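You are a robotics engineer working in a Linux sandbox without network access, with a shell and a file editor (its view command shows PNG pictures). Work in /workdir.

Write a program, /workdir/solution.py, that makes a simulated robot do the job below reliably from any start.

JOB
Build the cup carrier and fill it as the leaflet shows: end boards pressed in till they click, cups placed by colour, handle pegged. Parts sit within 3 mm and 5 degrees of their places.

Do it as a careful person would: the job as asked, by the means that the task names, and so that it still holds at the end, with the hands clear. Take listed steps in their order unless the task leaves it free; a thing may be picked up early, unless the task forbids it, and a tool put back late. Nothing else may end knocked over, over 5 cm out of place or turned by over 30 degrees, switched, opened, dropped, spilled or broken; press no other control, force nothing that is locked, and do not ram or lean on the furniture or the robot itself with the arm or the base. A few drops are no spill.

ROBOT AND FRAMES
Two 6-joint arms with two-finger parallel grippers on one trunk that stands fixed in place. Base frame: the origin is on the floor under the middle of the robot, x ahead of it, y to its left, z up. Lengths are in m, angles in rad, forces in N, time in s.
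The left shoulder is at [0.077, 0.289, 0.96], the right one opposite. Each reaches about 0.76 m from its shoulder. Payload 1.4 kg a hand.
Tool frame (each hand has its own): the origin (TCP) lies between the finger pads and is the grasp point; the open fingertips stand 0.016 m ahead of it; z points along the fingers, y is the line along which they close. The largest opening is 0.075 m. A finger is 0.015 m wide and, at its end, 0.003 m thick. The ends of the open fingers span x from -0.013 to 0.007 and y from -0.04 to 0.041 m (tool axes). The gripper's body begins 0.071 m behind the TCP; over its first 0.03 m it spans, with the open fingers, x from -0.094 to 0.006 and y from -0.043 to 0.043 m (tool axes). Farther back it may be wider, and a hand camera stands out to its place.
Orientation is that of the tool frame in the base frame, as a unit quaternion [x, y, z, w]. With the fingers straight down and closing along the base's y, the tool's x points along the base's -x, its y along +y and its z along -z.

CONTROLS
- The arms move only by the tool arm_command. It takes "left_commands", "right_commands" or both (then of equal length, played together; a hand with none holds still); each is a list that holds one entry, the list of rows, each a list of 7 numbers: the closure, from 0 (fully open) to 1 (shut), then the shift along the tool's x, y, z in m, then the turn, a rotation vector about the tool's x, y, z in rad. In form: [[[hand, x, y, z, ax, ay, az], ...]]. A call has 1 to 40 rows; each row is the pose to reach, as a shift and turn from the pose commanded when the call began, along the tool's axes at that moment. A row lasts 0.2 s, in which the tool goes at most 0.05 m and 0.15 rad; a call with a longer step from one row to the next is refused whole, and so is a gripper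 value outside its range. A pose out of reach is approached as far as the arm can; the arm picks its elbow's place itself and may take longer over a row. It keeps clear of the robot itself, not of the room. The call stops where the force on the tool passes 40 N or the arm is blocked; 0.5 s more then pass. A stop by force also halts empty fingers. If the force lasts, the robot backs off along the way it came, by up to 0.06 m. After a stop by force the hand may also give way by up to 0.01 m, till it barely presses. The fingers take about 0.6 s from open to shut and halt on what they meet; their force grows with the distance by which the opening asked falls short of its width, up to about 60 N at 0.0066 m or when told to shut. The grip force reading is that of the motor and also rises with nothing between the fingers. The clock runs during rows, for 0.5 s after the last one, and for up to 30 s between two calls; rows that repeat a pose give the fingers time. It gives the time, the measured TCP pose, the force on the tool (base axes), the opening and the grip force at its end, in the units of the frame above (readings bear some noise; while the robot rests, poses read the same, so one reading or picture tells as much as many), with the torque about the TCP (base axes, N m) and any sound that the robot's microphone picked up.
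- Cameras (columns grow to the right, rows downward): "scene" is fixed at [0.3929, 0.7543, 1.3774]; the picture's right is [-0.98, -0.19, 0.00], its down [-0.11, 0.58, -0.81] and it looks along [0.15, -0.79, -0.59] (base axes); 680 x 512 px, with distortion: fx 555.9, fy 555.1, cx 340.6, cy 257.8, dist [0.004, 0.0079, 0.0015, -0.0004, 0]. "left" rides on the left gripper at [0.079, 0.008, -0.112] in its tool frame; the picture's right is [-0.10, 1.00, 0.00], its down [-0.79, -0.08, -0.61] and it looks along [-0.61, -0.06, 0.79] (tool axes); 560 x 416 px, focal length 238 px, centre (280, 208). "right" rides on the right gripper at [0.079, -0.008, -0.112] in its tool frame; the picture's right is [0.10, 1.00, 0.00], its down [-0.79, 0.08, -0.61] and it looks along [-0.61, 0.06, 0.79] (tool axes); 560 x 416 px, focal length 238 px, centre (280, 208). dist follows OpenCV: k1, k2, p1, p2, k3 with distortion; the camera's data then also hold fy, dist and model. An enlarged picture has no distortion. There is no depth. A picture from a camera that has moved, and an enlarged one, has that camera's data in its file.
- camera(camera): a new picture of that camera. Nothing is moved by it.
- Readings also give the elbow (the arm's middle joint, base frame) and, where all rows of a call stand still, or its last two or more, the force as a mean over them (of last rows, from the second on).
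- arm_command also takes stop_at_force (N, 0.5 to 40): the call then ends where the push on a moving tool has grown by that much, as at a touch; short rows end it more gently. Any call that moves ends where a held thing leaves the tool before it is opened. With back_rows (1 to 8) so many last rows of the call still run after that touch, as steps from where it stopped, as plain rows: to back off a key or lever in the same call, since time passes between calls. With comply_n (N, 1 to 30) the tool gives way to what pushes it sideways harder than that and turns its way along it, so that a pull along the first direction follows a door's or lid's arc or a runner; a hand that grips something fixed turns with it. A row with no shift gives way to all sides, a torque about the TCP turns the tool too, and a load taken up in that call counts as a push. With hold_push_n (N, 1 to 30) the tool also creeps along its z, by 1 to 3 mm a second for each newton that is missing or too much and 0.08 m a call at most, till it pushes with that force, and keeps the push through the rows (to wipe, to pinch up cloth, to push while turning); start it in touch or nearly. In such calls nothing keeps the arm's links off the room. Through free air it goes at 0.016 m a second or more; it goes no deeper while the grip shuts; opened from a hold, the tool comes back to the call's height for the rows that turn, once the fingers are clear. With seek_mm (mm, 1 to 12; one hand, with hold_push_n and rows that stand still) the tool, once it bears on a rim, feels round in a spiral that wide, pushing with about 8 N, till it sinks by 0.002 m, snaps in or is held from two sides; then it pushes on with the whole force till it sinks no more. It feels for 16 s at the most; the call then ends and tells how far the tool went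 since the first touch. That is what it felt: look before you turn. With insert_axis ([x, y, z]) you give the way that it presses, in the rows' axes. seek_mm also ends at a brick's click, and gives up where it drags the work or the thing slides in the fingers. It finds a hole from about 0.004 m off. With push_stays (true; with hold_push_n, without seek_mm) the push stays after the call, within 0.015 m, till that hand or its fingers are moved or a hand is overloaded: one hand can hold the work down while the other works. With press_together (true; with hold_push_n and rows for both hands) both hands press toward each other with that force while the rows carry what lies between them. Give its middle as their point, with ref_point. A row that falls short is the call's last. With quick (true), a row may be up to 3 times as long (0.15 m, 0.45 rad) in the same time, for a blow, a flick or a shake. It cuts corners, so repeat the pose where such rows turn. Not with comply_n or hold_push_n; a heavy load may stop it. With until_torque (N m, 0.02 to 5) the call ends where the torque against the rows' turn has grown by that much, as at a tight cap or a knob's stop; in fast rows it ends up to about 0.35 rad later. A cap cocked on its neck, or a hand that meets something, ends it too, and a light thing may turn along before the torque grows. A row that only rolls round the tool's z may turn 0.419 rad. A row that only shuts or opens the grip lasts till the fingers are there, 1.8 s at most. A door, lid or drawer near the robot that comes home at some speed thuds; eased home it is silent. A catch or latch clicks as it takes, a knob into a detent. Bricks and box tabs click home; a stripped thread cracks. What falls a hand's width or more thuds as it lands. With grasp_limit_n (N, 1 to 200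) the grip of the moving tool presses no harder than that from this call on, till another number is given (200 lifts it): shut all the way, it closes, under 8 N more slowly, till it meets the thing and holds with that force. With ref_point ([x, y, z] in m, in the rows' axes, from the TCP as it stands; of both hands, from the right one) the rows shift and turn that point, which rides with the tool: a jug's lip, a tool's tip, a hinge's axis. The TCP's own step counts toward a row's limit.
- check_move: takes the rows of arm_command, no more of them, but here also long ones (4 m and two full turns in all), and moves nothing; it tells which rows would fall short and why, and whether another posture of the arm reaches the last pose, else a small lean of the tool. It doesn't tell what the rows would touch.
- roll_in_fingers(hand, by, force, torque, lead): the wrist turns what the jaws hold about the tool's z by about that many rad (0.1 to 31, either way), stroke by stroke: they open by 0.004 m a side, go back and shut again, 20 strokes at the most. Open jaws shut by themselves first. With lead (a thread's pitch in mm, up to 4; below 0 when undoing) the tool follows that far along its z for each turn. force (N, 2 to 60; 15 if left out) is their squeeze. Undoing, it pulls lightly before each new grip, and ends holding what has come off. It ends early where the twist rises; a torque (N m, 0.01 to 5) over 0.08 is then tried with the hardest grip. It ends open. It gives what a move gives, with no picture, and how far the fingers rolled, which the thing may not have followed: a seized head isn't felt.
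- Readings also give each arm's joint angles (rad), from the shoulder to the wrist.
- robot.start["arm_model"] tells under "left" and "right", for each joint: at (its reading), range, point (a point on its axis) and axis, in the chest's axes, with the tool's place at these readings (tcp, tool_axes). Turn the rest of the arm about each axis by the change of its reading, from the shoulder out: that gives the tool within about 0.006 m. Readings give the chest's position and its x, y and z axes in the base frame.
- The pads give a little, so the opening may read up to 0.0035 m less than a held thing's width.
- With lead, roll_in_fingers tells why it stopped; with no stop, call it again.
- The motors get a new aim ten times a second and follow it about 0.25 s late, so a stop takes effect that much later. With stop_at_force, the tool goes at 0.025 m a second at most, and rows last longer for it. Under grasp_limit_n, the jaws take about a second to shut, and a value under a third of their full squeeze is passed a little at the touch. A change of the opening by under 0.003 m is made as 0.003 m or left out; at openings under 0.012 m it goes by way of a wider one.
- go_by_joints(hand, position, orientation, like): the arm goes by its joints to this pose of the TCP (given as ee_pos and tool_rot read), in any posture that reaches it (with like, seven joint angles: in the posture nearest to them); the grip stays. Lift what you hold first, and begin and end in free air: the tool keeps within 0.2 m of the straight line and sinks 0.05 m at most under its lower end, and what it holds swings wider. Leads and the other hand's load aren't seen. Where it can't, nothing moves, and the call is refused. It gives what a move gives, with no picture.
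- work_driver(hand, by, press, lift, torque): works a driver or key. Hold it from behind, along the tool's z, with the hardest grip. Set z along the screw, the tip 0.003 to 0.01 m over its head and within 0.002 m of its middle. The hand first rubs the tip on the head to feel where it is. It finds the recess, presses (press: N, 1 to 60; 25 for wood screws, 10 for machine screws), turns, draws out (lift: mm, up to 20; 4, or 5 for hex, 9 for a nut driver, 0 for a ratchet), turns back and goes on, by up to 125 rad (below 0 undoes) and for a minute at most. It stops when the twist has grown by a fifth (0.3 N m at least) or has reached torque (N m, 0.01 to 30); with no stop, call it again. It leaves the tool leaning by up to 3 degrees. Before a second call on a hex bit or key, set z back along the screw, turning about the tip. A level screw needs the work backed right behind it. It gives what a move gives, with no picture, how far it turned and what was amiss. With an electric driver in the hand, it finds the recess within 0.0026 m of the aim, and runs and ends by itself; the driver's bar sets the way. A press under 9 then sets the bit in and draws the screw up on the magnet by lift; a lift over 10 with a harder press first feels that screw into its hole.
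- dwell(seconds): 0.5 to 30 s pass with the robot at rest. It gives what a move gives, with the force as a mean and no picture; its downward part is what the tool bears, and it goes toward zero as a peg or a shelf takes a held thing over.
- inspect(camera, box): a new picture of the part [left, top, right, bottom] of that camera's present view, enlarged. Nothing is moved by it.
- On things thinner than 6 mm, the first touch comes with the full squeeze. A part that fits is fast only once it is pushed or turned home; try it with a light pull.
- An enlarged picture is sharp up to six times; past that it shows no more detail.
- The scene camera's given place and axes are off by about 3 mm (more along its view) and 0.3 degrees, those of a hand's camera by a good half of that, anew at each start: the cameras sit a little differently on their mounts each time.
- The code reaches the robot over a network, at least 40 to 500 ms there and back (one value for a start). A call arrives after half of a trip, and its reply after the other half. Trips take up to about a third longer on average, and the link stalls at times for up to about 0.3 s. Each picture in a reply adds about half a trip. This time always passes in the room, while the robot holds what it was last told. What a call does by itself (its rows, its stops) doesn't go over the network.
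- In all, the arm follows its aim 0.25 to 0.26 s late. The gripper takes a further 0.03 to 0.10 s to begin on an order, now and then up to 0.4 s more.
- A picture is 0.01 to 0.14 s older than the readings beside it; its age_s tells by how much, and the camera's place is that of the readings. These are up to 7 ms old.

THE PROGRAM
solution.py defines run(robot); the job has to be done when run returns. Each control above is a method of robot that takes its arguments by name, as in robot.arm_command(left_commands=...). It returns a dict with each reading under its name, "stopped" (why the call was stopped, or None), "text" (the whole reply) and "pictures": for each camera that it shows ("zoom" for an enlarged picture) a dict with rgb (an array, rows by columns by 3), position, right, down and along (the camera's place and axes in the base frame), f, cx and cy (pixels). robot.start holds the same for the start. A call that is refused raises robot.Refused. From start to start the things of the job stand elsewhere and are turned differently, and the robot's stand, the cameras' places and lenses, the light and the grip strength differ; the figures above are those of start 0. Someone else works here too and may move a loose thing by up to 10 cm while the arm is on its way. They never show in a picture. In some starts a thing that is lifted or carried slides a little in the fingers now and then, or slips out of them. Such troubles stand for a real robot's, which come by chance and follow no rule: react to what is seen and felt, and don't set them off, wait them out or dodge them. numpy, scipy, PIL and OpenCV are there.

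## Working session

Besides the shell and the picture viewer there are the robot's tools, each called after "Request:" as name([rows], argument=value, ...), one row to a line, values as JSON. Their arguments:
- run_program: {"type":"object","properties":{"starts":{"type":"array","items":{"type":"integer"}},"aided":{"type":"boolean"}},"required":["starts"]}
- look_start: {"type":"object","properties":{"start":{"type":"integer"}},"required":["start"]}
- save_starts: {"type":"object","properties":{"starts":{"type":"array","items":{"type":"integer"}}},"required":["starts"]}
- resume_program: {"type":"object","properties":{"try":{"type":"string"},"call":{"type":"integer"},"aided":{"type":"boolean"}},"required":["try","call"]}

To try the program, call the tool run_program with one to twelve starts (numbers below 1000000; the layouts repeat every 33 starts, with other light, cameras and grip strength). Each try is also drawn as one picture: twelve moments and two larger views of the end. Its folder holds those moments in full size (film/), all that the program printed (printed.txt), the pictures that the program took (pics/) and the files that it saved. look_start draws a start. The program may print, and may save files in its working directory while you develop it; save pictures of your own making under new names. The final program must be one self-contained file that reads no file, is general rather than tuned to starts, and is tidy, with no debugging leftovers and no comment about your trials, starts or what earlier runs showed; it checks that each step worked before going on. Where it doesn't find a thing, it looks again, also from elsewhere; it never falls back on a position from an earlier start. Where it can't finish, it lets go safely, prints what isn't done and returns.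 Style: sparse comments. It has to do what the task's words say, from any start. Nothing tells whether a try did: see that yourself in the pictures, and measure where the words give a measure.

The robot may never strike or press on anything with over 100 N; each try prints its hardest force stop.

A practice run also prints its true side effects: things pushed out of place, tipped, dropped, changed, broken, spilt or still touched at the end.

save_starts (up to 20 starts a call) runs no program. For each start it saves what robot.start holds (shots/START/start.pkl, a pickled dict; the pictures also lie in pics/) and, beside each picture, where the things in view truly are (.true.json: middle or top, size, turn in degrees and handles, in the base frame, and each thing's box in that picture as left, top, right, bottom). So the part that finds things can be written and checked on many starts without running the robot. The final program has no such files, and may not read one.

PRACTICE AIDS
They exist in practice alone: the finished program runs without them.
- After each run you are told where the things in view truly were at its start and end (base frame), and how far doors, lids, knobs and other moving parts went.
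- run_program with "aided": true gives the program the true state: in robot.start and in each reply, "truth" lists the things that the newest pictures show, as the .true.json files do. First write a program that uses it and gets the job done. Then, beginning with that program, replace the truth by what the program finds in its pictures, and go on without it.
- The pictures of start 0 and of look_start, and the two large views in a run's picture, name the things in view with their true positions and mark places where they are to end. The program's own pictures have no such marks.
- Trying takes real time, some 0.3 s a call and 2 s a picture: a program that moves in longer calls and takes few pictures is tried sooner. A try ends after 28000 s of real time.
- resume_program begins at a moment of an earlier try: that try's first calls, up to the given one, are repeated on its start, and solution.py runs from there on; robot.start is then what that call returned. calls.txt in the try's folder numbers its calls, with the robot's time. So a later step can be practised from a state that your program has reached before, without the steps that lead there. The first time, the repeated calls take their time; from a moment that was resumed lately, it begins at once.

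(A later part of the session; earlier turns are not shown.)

View /workdir/dev/v/a.png

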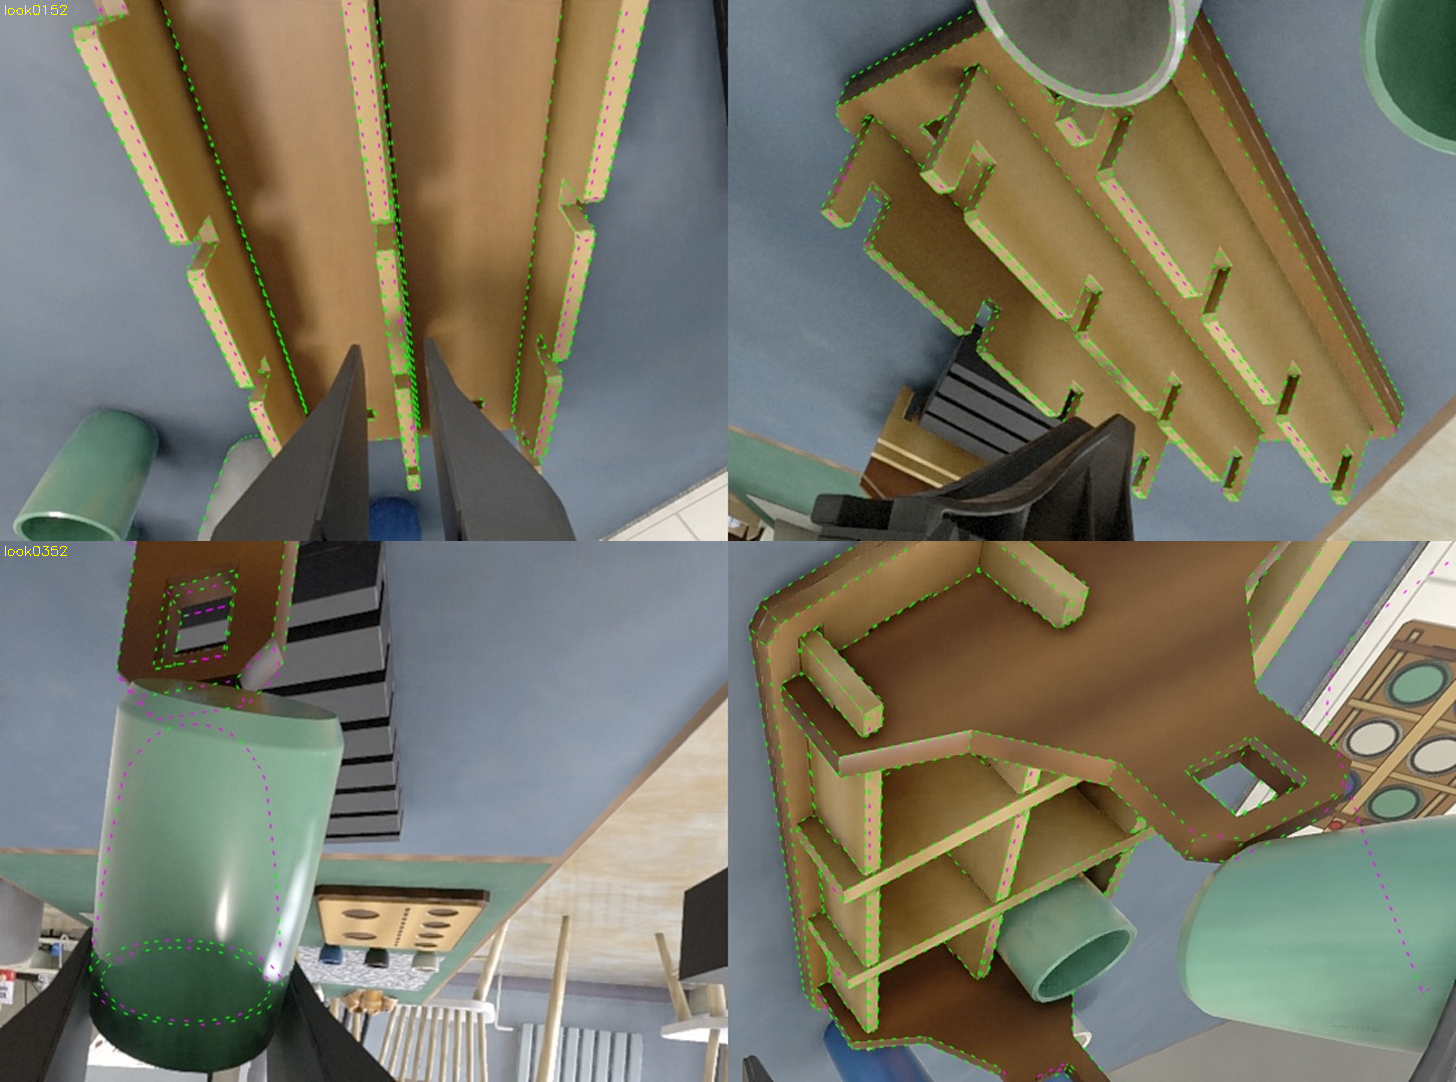

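```bash
cd /workdir; wc -l dev/src/*; ls runs | tail -20
```

```text
   98 dev/src/a_geom.py
  154 dev/src/b_shapes.py
  281 dev/src/c_vision.py
   46 dev/src/d_kin.py
   87 dev/src/e_find.py
  189 dev/src/f_hand.py
   76 dev/src/g_survey.py
   73 dev/src/h_stock.py
   66 dev/src/i_space.py
  175 dev/src/j_grasps.py
  167 dev/src/k_cell.py
  245 dev/src/l_handling.py
  219 dev/src/m_job.py
 1876 total
011_start5
012_start1
012_start14
013_start1
013_start14
013_start5
014_start1
015_start1
016_start1
016_start12
016_start14
017_start1
017_start12
017_start14
018_start1
018_start12
018_start14
019_start1
019_start12
019_start14
```

```bash
cd /workdir/dev/src; cat a_geom.py b_shapes.py c_vision.py
```

```text
import itertools
import math

import cv2
import numpy as np
from scipy import ndimage
from scipy.optimize import least_squares
from scipy.spatial import cKDTree
from scipy.spatial.transform import Rotation

MM = 1e-3
DEG = math.pi / 180
TABLE = 0.73
EX, EY, EZ = np.eye(3)
DOWN = np.diag([-1.0, 1.0, -1.0, 1.0])
norm, inv = np.linalg.norm, np.linalg.inv


class Failed(Exception):
    pass


class Upset(Failed):
    """A trouble that another go may mend; `lost` is a thing that has to be looked for first."""

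    def __init__(self, text, lost=None):
        super().__init__(text)
        self.lost = lost


class Stopped(Upset):
    pass


# ---------------------------------------------------------------- poses

def ramp(x, lo, hi):
    return np.clip((x - lo) / (hi - lo), 0, 1)


def unit(v):
    return v / np.maximum(norm(v, axis=-1, keepdims=True), 1e-12)


def wrap(a, period=2 * math.pi):
    return (a + period / 2) % period - period / 2


def pose(p=(0, 0, 0), r=(0, 0, 0)):
    T = np.eye(4)
    T[:3, :3] = r if np.ndim(r) == 2 else cv2.Rodrigues(np.array(r, float))[0]
    T[:3, 3] = p
    return T


def shift(x=0.0, y=0.0, z=0.0):
    return pose((x, y, z))


def turn(x=0.0, y=0.0, z=0.0):
    return pose(r=(x, y, z))


def flat(x, y, yaw, z=TABLE):
    return pose((x, y, z), (0, 0, yaw))


def hanging(x, y, z, heading=0.0, lean=0.0, sway=0.0):
    """A tool pose with the fingers down; angles in degrees, a lean takes the fingertips toward the heading."""
    return flat(x, y, heading * DEG, z) @ turn(y=-lean * DEG) @ turn(x=sway * DEG) @ DOWN


def twist(T):
    return np.r_[T[:3, 3], Rotation.from_matrix(T[:3, :3]).as_rotvec()]


def untwist(d):
    return pose(d[:3], d[3:])


def apply(T, X):
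    return np.asarray(X) @ T[:3, :3].T + T[:3, 3]


def yaw_of(T):
    return math.atan2(T[1, 0], T[0, 0])


def levelled(T):
    return flat(*T[:2, 3], yaw_of(T))


def between(A, B, s):
    return A @ untwist(s * twist(inv(A) @ B))


def spread(xy, z, tilt, yaw):
    return np.array([xy * MM, xy * MM, z * MM, tilt * DEG, tilt * DEG, yaw * DEG])
# ---------------------------------------------------------------- shapes of the parts (drawn in mm)

def trapezoids(loops, normal):
    u = unit(np.cross(normal, np.eye(3)[np.argmin(np.abs(normal))]))
    v = np.cross(normal, u)
    a = np.vstack(loops)
    b = np.vstack([np.roll(loop, -1, 0) for loop in loops])
    ua, ub = a @ u, b @ u
    cuts = np.unique(np.round(ua, 4))
    out = []
    for lo, hi in zip(cuts, cuts[1:]):
        k = (ua - (lo + hi) / 2) * (ub - (lo + hi) / 2) < 0
        p, q = (a[k] + (b[k] - a[k]) * ((c - ua[k]) / (ub[k] - ua[k]))[:, None] for c in (lo, hi))
        order = np.argsort((p + q) @ v)
        out += [[p[i], q[i], q[j], p[j]] for i, j in zip(order[::2], order[1::2])]
    return out


def band(lower, upper):
    n = len(lower)
    return [[np.array([lower[i], lower[(i + 1) % n], upper[(i + 1) % n], upper[i]])] for i in range(n)]


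def tube(rings):
    return [face for lower, upper in zip(rings, rings[1:]) for face in band(lower, upper)]


def solid(rings, holes=(), pockets=()):
    """Faces of a body lofted through rings; holes run right through it, pockets open at its last ring."""
    faces = tube(rings)
    for h in (*holes, *pockets):
        faces += tube([ring[::-1] for ring in h])
    faces.append([rings[0][::-1]] + [h[0] for h in holes])
    faces.append([rings[-1]] + [h[-1][::-1] for h in (*holes, *pockets)])
    return faces + [[h[0]] for h in pockets]


class Shape:
    """A mesh: quads that hide things, and edges with the normals of their two faces."""

    def __init__(self, faces, hue=None, grain=4):
        self.hue = hue
        quads, normals, sides = [], [], {}
        for loops in faces:
            loops = [p[norm(p - np.roll(p, 1, 0), axis=1) > 1e-6] for p in loops]
            area = np.cross(loops[0], np.roll(loops[0], -1, 0)).sum(0) if len(loops[0]) > 2 else np.zeros(3)
            if norm(area) < 1e-6:
                continue
            n = unit(area)
            simple = len(loops) == 1 and len(loops[0]) <= 4
            parts = [loops[0][[0, 1, 2, -1]]] if simple else trapezoids(loops, n)
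            quads += parts
            normals += [n] * len(parts)
            for p in loops:
                keys = [tuple(x) for x in np.round(p, 4)]
                for a, b in zip(keys, keys[1:] + keys[:1]):
                    sides[a, b] = n
        edges = [(a, b, n, sides[b, a]) for (a, b), n in sides.items()
                 if a < b and (b, a) in sides and n @ sides[b, a] < 0.9995]
        self.a, self.b, self.n1, self.n2 = np.array(edges).transpose(1, 0, 2) * [[[MM]], [[MM]], [[1]], [[1]]]
        self.sharp = (self.n1 * self.n2).sum(1) < 0.87
        self.quads, self.normals = np.array(quads) * MM, np.array(normals)
        self.lo, self.hi = self.quads.min((0, 1)), self.quads.max((0, 1))
        self.centre, self.radius = (self.lo + self.hi) / 2, norm(self.hi - self.lo) / 2
        self.corners = np.array(list(itertools.product(*zip(self.lo, self.hi))))
        dots = np.vstack([scatter(quad, n, grain * MM) for quad, n in zip(self.quads, self.normals)])
        keep = np.unique(np.round(dots[:, :3] / (0.6 * grain * MM)), axis=0, return_index=True)[1]
        self.dots, self.facing = dots[keep, :3], dots[keep, 3:]


def scatter(quad, normal, gap):
    a, b, c, d = quad
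    u = np.linspace(0, 1, int(max(norm(b - a), norm(c - d)) / gap) + 2)[:, None, None]
    v = np.linspace(0, 1, int(max(norm(d - a), norm(c - b)) / gap) + 2)[:, None]
    X = ((a + u * (b - a)) * (1 - v) + (d + u * (c - d)) * v).reshape(-1, 3)
    return np.c_[X, np.tile(normal, (len(X), 1))]


def oblong(hx, hy, z, x=0, y=0, cut=0):
    pts = [(hx, cut - hy), (hx, hy - cut), (hx - cut, hy), (cut - hx, hy),
           (-hx, hy - cut), (-hx, cut - hy), (cut - hx, -hy), (hx - cut, -hy)]
    return np.array([(x + a, y + b, z) for a, b in (pts if cut else pts[1::2])], float)


def circle(r, z, x=0, n=32):
    a = np.arange(n) * 2 * math.pi / n
    return np.c_[x + r * np.cos(a), r * np.sin(a), np.full(n, float(z))]


def block(x0, x1, y0, y1, z0, z1):
    return solid([oblong((x1 - x0) / 2, (y1 - y0) / 2, z, (x0 + x1) / 2, (y0 + y1) / 2) for z in (z0, z1)])


def plate(half, thick, holes=()):
    """An upright board along x from the right half of its outline: rows of (x, z, bevel, up)."""
    half = np.array([(*p, 0, 0)[:4] for p in half], float)
    x, z, bevel, up = np.vstack([half, half[::-1] * [-1, 1, 1, 1]]).T
    face = z - bevel * up
    rings = [np.c_[x, y + 0 * x, h] for y, h in
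             ((thick / 2, face), (thick / 2 - bevel, z), (bevel - thick / 2, z), (-thick / 2, face))]
    return solid(rings, holes)


def notch(x, width, mouth, root, cut, bevel=0):
    up = 1 if mouth > root else -1
    h = up * width / 2
    pts = [(x + h + up * cut, mouth, bevel, up), (x + h, mouth - up * cut), (x + h, root),
           (x - h, root), (x - h, mouth - up * cut), (x - h - up * cut, mouth, bevel, up)]
    return [p for p in pts if p[0] > 0]


def window(hx, hz, z, y):
    return oblong(hx, hz, 0, 0, z)[:, [0, 2, 1]] + [0, y, 0]


def pocket(hx, hy, x, y, cut):
    return [oblong(hx, hy, 6, x, y), oblong(hx, hy, 14 - cut, x, y), oblong(hx + cut, hy + cut, 14, x, y)]


PITCH = 62
HOLE_Z = 122
PEG_X = 107
END_EDGE = [(74, 50), (40, 66), (18.5, 100), (18.5, 131), (11.5, 138)]
CUP_WALL = [(18.6, 0), (21.7, 8), (23.5, 36), (24.4, 72), (21.3, 72), (0.1, 8)]

BASE = Shape(solid([oblong(116, 77, z, cut=5) for z in (0, 14)], pockets=(
    [pocket(107.5, 3.4, 0, y, 1) for y in (-PITCH, 0, PITCH)]
    + [pocket(4.3, 10.3, x, y, 1) for x in (-93, 93) for y in (-31, 31)])), 'wood')
LONG = Shape(plate([(106, 0, 1, -1), (107, 1), (107, 50, 1, 1)] + notch(93, 9, 50, 29, 2, 1)
                   + notch(31, 9, 50, 29, 2, 1), 6), 'wood')
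CROSS = Shape(plate(notch(0, 7.2, 0, 21, 2) + notch(PITCH, 7.2, 0, 21, 2) + [(74, 0), (74, 42)], 8), 'wood')
END = Shape(plate(notch(0, 7.2, 8, 29, 2) + [(21, 8), (21, 1.5), (22.5, 0), (39.5, 0), (41, 1.5), (41, 8)]
                  + notch(PITCH, 7.2, 8, 29, 2) + [(74, 8)] + END_EDGE, 8,
                  [[window(7.5 + c, 8.6 + c, HOLE_Z, y) for c, y in ((1.2, 4), (0, 2.8), (0, -2.8), (1.2, -4))]]),
            'wood')
BAR = Shape(solid([oblong(122, 7, z, cut=2.5) for z in (-8, 8)],
                  [[circle(r, z, x, 16) for r, z in ((3.3, -8), (3.3, 7.5), (3.8, 8))] for x in (-PEG_X, PEG_X)]), 'wood')
PEG = Shape(solid([circle(r, z, n=24) for r, z in
                   ((1.8, -24), (3, -21.5), (3, 0), (6.8, 0), (6.8, 22.5), (4.9, 25))]), 'red')
CUPS = {hue: Shape(solid([circle(r, z) for r, z in CUP_WALL]), hue) for hue in ('blue', 'white', 'green')}
RACK = Shape(block(-56, 56, -125, 125, 0, 20), 'dark')
LEAFLET = Shape(solid([oblong(2, 210, 0, 2), oblong(2, 210, 265, 142)]), 'white', 8)
STAND = Shape(solid([oblong(50, 22, z) for z in (0, 30)],
                    [[circle(3.5, z, x, 12) for z in (0, 30)] for x in (-25, 25)]), 'wood')

# The finger, in tool axes: (height over the TCP, its back edge in x, its thickness).
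FINGER_CUTS = [(-16, -5, 3), (0, -19, 6), (10, -29, 8), (30, -60, 16), (45, -96, 23), (62, -96, 25)]
FINGERS = [Shape(solid([oblong((6.5 - x) / 2, t / 2, -h, (6.5 + x) / 2, side * t / 2)
                        for h, x, t in FINGER_CUTS[::-1]])) for side in (-1, 1)]
PALM = Shape(block(-96, 7, -44, 44, -90, -62) + solid([circle(32, z, -44, 8) for z in (-200, -90)]), grain=9)
BOOM = Shape(block(-15, 70, -14, 14, -128, -115) + block(66, 102, -26, 26, -140, -106), grain=9)
LIMBS = [Shape(block(-45, 45, -45, 45, -40, 300), grain=25), Shape(block(-40, 285, -40, 40, -20, 95), grain=25),
         Shape(block(-35, 35, -40, 40, -105, 35), grain=20)]
TRUNK = Shape(block(-100, 70, -70, 70, 600, 860) + block(-100, 110, -240, 240, 860, 1150), grain=20)
# ---------------------------------------------------------------- fitting the shapes to pictures

class Node:
    """A frame that rides on its parent; it may carry a shape, and `play` is how far it may be from where it was."""

    def __init__(self, name, shape=None, T=None, parent=None, play=None):
        self.name, self.shape, self.parent, self.play = name, shape, parent, play
        self.T = np.eye(4) if T is None else T
        self.seat = None

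    def world(self):
        return self.T if self.parent is None else self.parent.world() @ self.T

    def chain(self):
        return [self] + ([] if self.parent is None else self.parent.chain())

    def attach(self, parent):
        T = self.world()
        self.parent, self.T = parent, T if parent is None else inv(parent.world()) @ T

    def dots(self):
        return apply(self.world(), self.shape.dots)

    def middle(self):
        return apply(self.world(), self.shape.centre)


def camera_pose(picture):
    u, _, vt = np.linalg.svd(np.c_[picture['right'], picture['down'], picture['along']])
    return pose(picture['position'], u @ vt)


def sample(image, uv):
    flat_uv = np.asarray(uv, np.float32).reshape(-1, 2)
    n = len(flat_uv)
    grid = np.zeros((n // 1024 + 1, 1024, 2), np.float32)
    grid.reshape(-1, 2)[:n] = flat_uv
    out = cv2.remap(image, grid, None, cv2.INTER_LINEAR, borderMode=cv2.BORDER_REPLICATE)
    return out.reshape(-1, *image.shape[2:])[:n].reshape(np.shape(uv)[:-1] + image.shape[2:])


def hue_score(tone, hue):
    """How well tones (log colours, less that of the cloth) agree with a hue."""
    a, b, light = tone[..., 0] - tone[..., 1], tone[..., 1] - tone[..., 2], tone.mean(-1)
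    if hue == 'wood':
        return ramp(a + b, 0.35, 0.58) * ramp(b - 0.35 * a, -0.05, 0.05) * ramp(a, 0, 0.1)
    if hue == 'red':
        return ramp(a - 2 * b, 0.1, 0.35) * ramp(a, 0.2, 0.4)
    if hue == 'green':
        return ramp(b - a, 0.15, 0.3) * ramp(a, 0.1, 0)
    if hue == 'blue':
        return ramp(-a - b, 0.15, 0.35)
    if hue == 'white':
        return ramp(np.hypot(a - 0.17, b - 0.2), 0.2, 0.12) * ramp(light, -0.7, -0.4)
    if hue == 'dark':
        return ramp(light, -0.1, -0.4)
    return ramp(np.hypot(a, b), 0.14, 0.07)


class View:
    """A hand's picture, taken from the frame `eye` past the nodes in `body`."""

    def __init__(self, picture, eye, body=(), cloth=None):
        self.eye, self.body = eye, list(body)
        self.f = float(picture['f'])
        self.c = np.array([picture['cx'], picture['cy']], float) - PIXEL_MIDDLE
        self.rgb = np.ascontiguousarray(picture['rgb'])
        self.size = np.array(self.rgb.shape[1::-1])
        self.cloth = self.commonest_tone() if cloth is None else cloth
        self.tones, self.zoom = {}, 1.0

    def commonest_tone(self):
        spots = np.mgrid[0.3:0.7:0.005, -0.45:0.45:0.005, TABLE:TABLE + 1].reshape(3, -1).T
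        tone = np.log(sample(cv2.blur(self.rgb, (5, 5)), self.project(spots[self.sees(spots, [])])) + 14.0)
        chroma = np.diff(tone)
        near = norm(chroma[::20, None] - chroma, axis=2) < 0.04
        return np.median(tone[near[near.sum(1).argmax()]], 0).astype(np.float32)

    def tone(self, blur):
        if blur not in self.tones:
            self.tones[blur] = np.log(cv2.GaussianBlur(self.rgb.astype(np.float32), (0, 0), blur) + 14) - self.cloth
        return self.tones[blur]

    def freeze(self):
        """Cuts the view loose from its hand, which may then move on."""
        self.eye = Node('eye', T=self.eye.world())
        self.body = [Node(n.name, n.shape, inv(self.eye.T) @ n.world(), self.eye) for n in self.body]
        return self

    def cover(self, nodes):
        """The pixels that the nodes or the robot take up."""
        mask = np.zeros(self.rgb.shape[:2], np.uint8)
        for node in [*nodes, *self.body]:
            P = apply(inv(self.eye.world()) @ node.world(), node.shape.quads)
            for quad in np.round(self.pixels(P[P[..., 2].min(1) > 0.01])).astype(np.int32):
                cv2.fillConvexPoly(mask, quad, 1)
        return cv2.dilate(mask, np.ones((5, 5), np.uint8))

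    def pixels(self, P):
        return self.f * P[..., :2] / np.maximum(P[..., 2:], 1e-3) + self.c

    def project(self, X):
        return self.pixels(apply(inv(self.eye.world()), X))

    def inside(self, uv, margin=2):
        return ((uv >= margin) & (uv <= self.size - 1 - margin)).all(-1)

    def rays(self, uv):
        uv = np.asarray(uv, float)
        return np.concatenate([(uv - self.c) / self.f, np.ones(uv.shape[:-1] + (1,))], -1)

    def on_level(self, uv, z):
        T = self.eye.world()
        d = self.rays(uv) @ T[:3, :3].T
        return T[:3, 3] + d * ((z - T[2, 3]) / d[..., 2:])

    def sees(self, X, hiders, slack=0.4 * MM):
        from_world = inv(self.eye.world())
        P = apply(from_world, X)
        seen = (P[:, 2] > 0.02) & self.inside(self.pixels(P))
        reach = 1 - slack / norm(P, axis=1)
        for node in [*self.body, *hiders]:
            pick = np.flatnonzero(seen)
            if not len(pick):
                break
            s, T = node.shape, from_world @ node.world()
            origin, d = inv(T)[:3, 3], P[pick] @ T[:3, :3] + 1e-12
            t0, t1 = (s.lo - origin) / d, (s.hi - origin) / d
            enter, leave = np.minimum(t0, t1).max(1), np.maximum(t0, t1).min(1)
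            near = (enter <= leave) & (leave > 0) & (enter < reach[pick])
            if not near.any():
                continue
            pick, d = pick[near], d[near]
            depth = ((s.quads[:, 0] - origin) * s.normals).sum(1)
            front = depth < -1e-7
            V = s.quads[front] - origin
            walls = np.cross(V, np.roll(V, -1, 1)).transpose(1, 2, 0)
            i, j = np.nonzero(np.logical_and.reduce([d @ wall <= 1e-14 for wall in walls]))
            t = depth[front][j] / np.minimum((d[i] * s.normals[front][j]).sum(1), -1e-12)
            seen[pick[i[t < reach[pick[i]]]]] = False
        return seen

    def shows(self, node, hiders):
        """The area, in pixels, over which the node should show, and the part of it that has its hue."""
        T, s = node.world(), node.shape
        step = len(s.dots) // 400 + 1
        X = apply(T, s.dots[::step] + 0.5 * MM * s.facing[::step])
        sight = self.eye.world()[:3, 3] - X
        area = (sight * (s.facing[::step] @ T[:3, :3].T)).sum(1) / norm(sight, axis=1) ** 3
        area = np.maximum(area, 0) * self.sees(X, hiders) * step * (3.5 * MM * self.f) ** 2
        return area.sum(), area @ hue_score(sample(self.tone(0.7), self.project(X)), s.hue)


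PIXEL_MIDDLE = 0.5


class Outline:
    """Points on the edges of a node that a view can see, and the picture's edges near each of them."""

    def __init__(self, view, node, hiders, gap):
        self.view, self.node = view, node
        s, T = node.shape, inv(view.eye.world()) @ node.world()
        sight = unit(inv(T)[:3, 3] - (s.a + s.b) / 2)
        f1, f2 = (s.n1 * sight).sum(1), (s.n2 * sight).sum(1)
        rim = (f1 > 0) != (f2 > 0)
        A, B = apply(T, s.a), apply(T, s.b)
        k = np.flatnonzero((rim | (s.sharp & (f1 > 0))) & (np.maximum(A[:, 2], B[:, 2]) > 0.03))
        length = norm(np.cross(s.b[k] - s.a[k], sight[k]), axis=1) * view.f / np.maximum((A + B)[k, 2] / 2, 0.08)
        count = np.clip(np.round(length / gap), 1, 150).astype(int)
        e = np.repeat(k, count)
        along = (np.arange(len(e)) - np.repeat(np.cumsum(count) - count, count) + 0.5) / np.repeat(count, count)
        span = np.repeat(length / count, count)
        X = s.a[e] + (s.b - s.a)[e] * along[:, None]
        ok = span > 1.2
        ok[ok] = view.sees(apply(node.world(), X[ok]), hiders)
        e = e[ok]
        self.X, self.span, self.rim = X[ok], np.minimum(span[ok], gap), rim[e]
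        self.tangent, self.out = unit(s.b - s.a)[e], unit(s.n1 + s.n2)[e]
        self.weight = self.span / gap
        self.edge = e

    def locate(self):
        T = inv(self.view.eye.world()) @ self.node.world()
        self.P = apply(T, self.X)
        return self.view.pixels(self.P)

    def aim(self):
        self.uv = self.locate()
        R = (inv(self.view.eye.world()) @ self.node.world())[:3, :3]
        self.along = unit(self.view.pixels(self.P + 1e-4 * self.tangent @ R.T) - self.uv)
        self.normal = self.along[:, ::-1] * [1, -1]
        outward = self.view.pixels(self.P + 1e-4 * self.out @ R.T) - self.uv
        self.normal *= np.where((self.normal * outward).sum(1) < 0, -1, 1)[:, None]

    def profile(self, reach, blur):
        """Strength of the picture's edges along each point's normal."""
        self.aim()
        step = max(0.5, blur * 0.6)
        pad = int(round((1.2 + blur) / step))
        offsets = np.arange(-int(reach / step) - pad, int(reach / step) + pad + 1) * step
        side = np.linspace(-0.4, 0.4, 5)[:, None, None] * self.span[:, None] * self.along
        grid = (self.uv + side)[:, :, None] + offsets[:, None] * self.normal[:, None]
        tone = sample(self.view.tone(blur), grid).mean(0)
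        slope = (tone[:, pad + 1:tone.shape[1] - pad + 1] - tone[:, pad - 1:-pad - 1]) * (0.6 + blur) / step
        grey = slope.mean(2)
        strength = np.sqrt(grey ** 2 + 1.5 * ((slope - grey[..., None]) ** 2).sum(2))
        own = hue_score(tone, self.node.shape.hue)
        inner, outer = own[:, :-2 * pad], own[:, 2 * pad:]
        fits = np.where(self.rim[:, None], inner, np.maximum(inner, outer))
        return offsets[pad:-pad], strength, 0.1 + 0.9 * fits

    def search(self, reach, blur):
        offsets, g, fits = self.profile(reach, blur)
        left, mid, right = g[:, :-2], g[:, 1:-1], g[:, 2:]
        worth = np.where((mid > left) & (mid >= right), ramp(mid, 0.015, 0.3) ** 0.7 * fits[:, 1:-1], 0)
        where = offsets[1:-1] + (offsets[1] - offsets[0]) * np.clip(
            (right - left) / np.maximum(2 * (2 * mid - left - right), 1e-9), -0.5, 0.5)
        top = np.argsort(-worth, 1)[:, :5]
        self.found, self.worth = np.take_along_axis(where, top, 1), np.take_along_axis(worth, top, 1)

    def match(self, width):
        miss = self.found - ((self.locate() - self.uv) * self.normal).sum(1)[:, None]
        w = self.worth * np.exp(-0.5 * (miss / width) ** 2)
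        total = w.sum(1)
        return (w * miss).sum(1) / (total + 1e-9), total / (total + 0.12)

    def jacobian(self, free):
        eye, P = self.view.eye.world(), self.P
        grad = np.c_[self.normal, -(self.normal * P[:, :2]).sum(1) / P[:, 2]] * (self.view.f / P[:, 2:]) @ eye[:3, :3].T
        X = apply(eye, P)
        J = np.zeros((len(P), 6 * len(free)))
        for i, node in enumerate(free):
            sign = (node in self.node.chain()) - (node in self.view.eye.chain())
            if sign:
                T = node.world()
                J[:, 6 * i:6 * i + 6] = sign * np.c_[grad @ T[:3, :3], np.cross(X - T[:3, 3], grad) @ T[:3, :3]]
        return J


COARSE = [(14, 2.0, 6, 3), (7, 1.2, 3, 1.5), (4, 0.7, 1.5, 0.7), (3, 0.7, 0.8, 0.6)]
FINE = COARSE[1:]


class Fit:
    """Moves the nodes in `free` (node: spread of its prior) till the edges of `nodes` lie on those in the views."""

    def __init__(self, views, nodes, hiders, free, stages=COARSE, priors=None, gap=9):
        order = list(free)
        priors = {**{n: n.T if n.seat is None else n.seat for n in order}, **(priors or {})}
        stiff = np.concatenate([np.maximum(free[n], 1e-6) ** -2.0 for n in order] or [np.zeros(0)])
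        H = np.diag(stiff)
        for k, (reach, blur, wide, narrow) in enumerate(stages):
            if k in (0, len(stages) - 2):
                lines = [Outline(v, n, hiders, gap) for v in views for n in nodes]
                lines = [o for o in lines if len(o.X)]
            scales = [o.view.zoom ** (0.3 + 0.23 * (len(stages) - 1 - k)) for o in lines]
            for o, scale in zip(lines, scales):
                o.search(reach * scale, blur * scale)
            J = np.vstack([o.jacobian(order) for o in lines] or [np.zeros((0, len(stiff)))])
            for width in np.geomspace(wide, narrow, 6) if lines and order else ():
                miss, w = np.hstack([np.array(o.match(width * s)) * [o.weight ** 0, o.weight / (1 + width * s) ** 2]
                                     for o, s in zip(lines, scales)])
                off = np.concatenate([twist(inv(priors[n]) @ n.T) for n in order])
                H = J.T @ (J * w[:, None]) + np.diag(stiff)
                step = 1.3 * np.linalg.solve(H, J.T @ (w * miss) - stiff * off)
                for i, n in enumerate(order):
                    n.T = n.T @ untwist(step[6 * i:6 * i + 6])
        self.lines, self.order, self.covariance = lines, order, np.linalg.inv(H)
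        self.cost = sum(((twist(inv(priors[n]) @ n.T) / np.maximum(free[n], 1e-6)) ** 2).sum() for n in order)
        for o in lines:
            o.hold = o.match(0.8 * o.view.zoom ** 0.5)[1]

    def support(self, nodes, view=None):
        """The share of the nodes' edge points that the pictures bear out, and their number."""
        lines = [o for o in self.lines if o.node in nodes and view in (None, o.view)]
        count = sum(o.weight.sum() for o in lines)
        return sum((o.hold * o.weight).sum() for o in lines) / max(count, 1e-6), count

    def doubt(self, node):
        i = 6 * self.order.index(node)
        return np.sqrt(np.diag(self.covariance)[i:i + 6])
```

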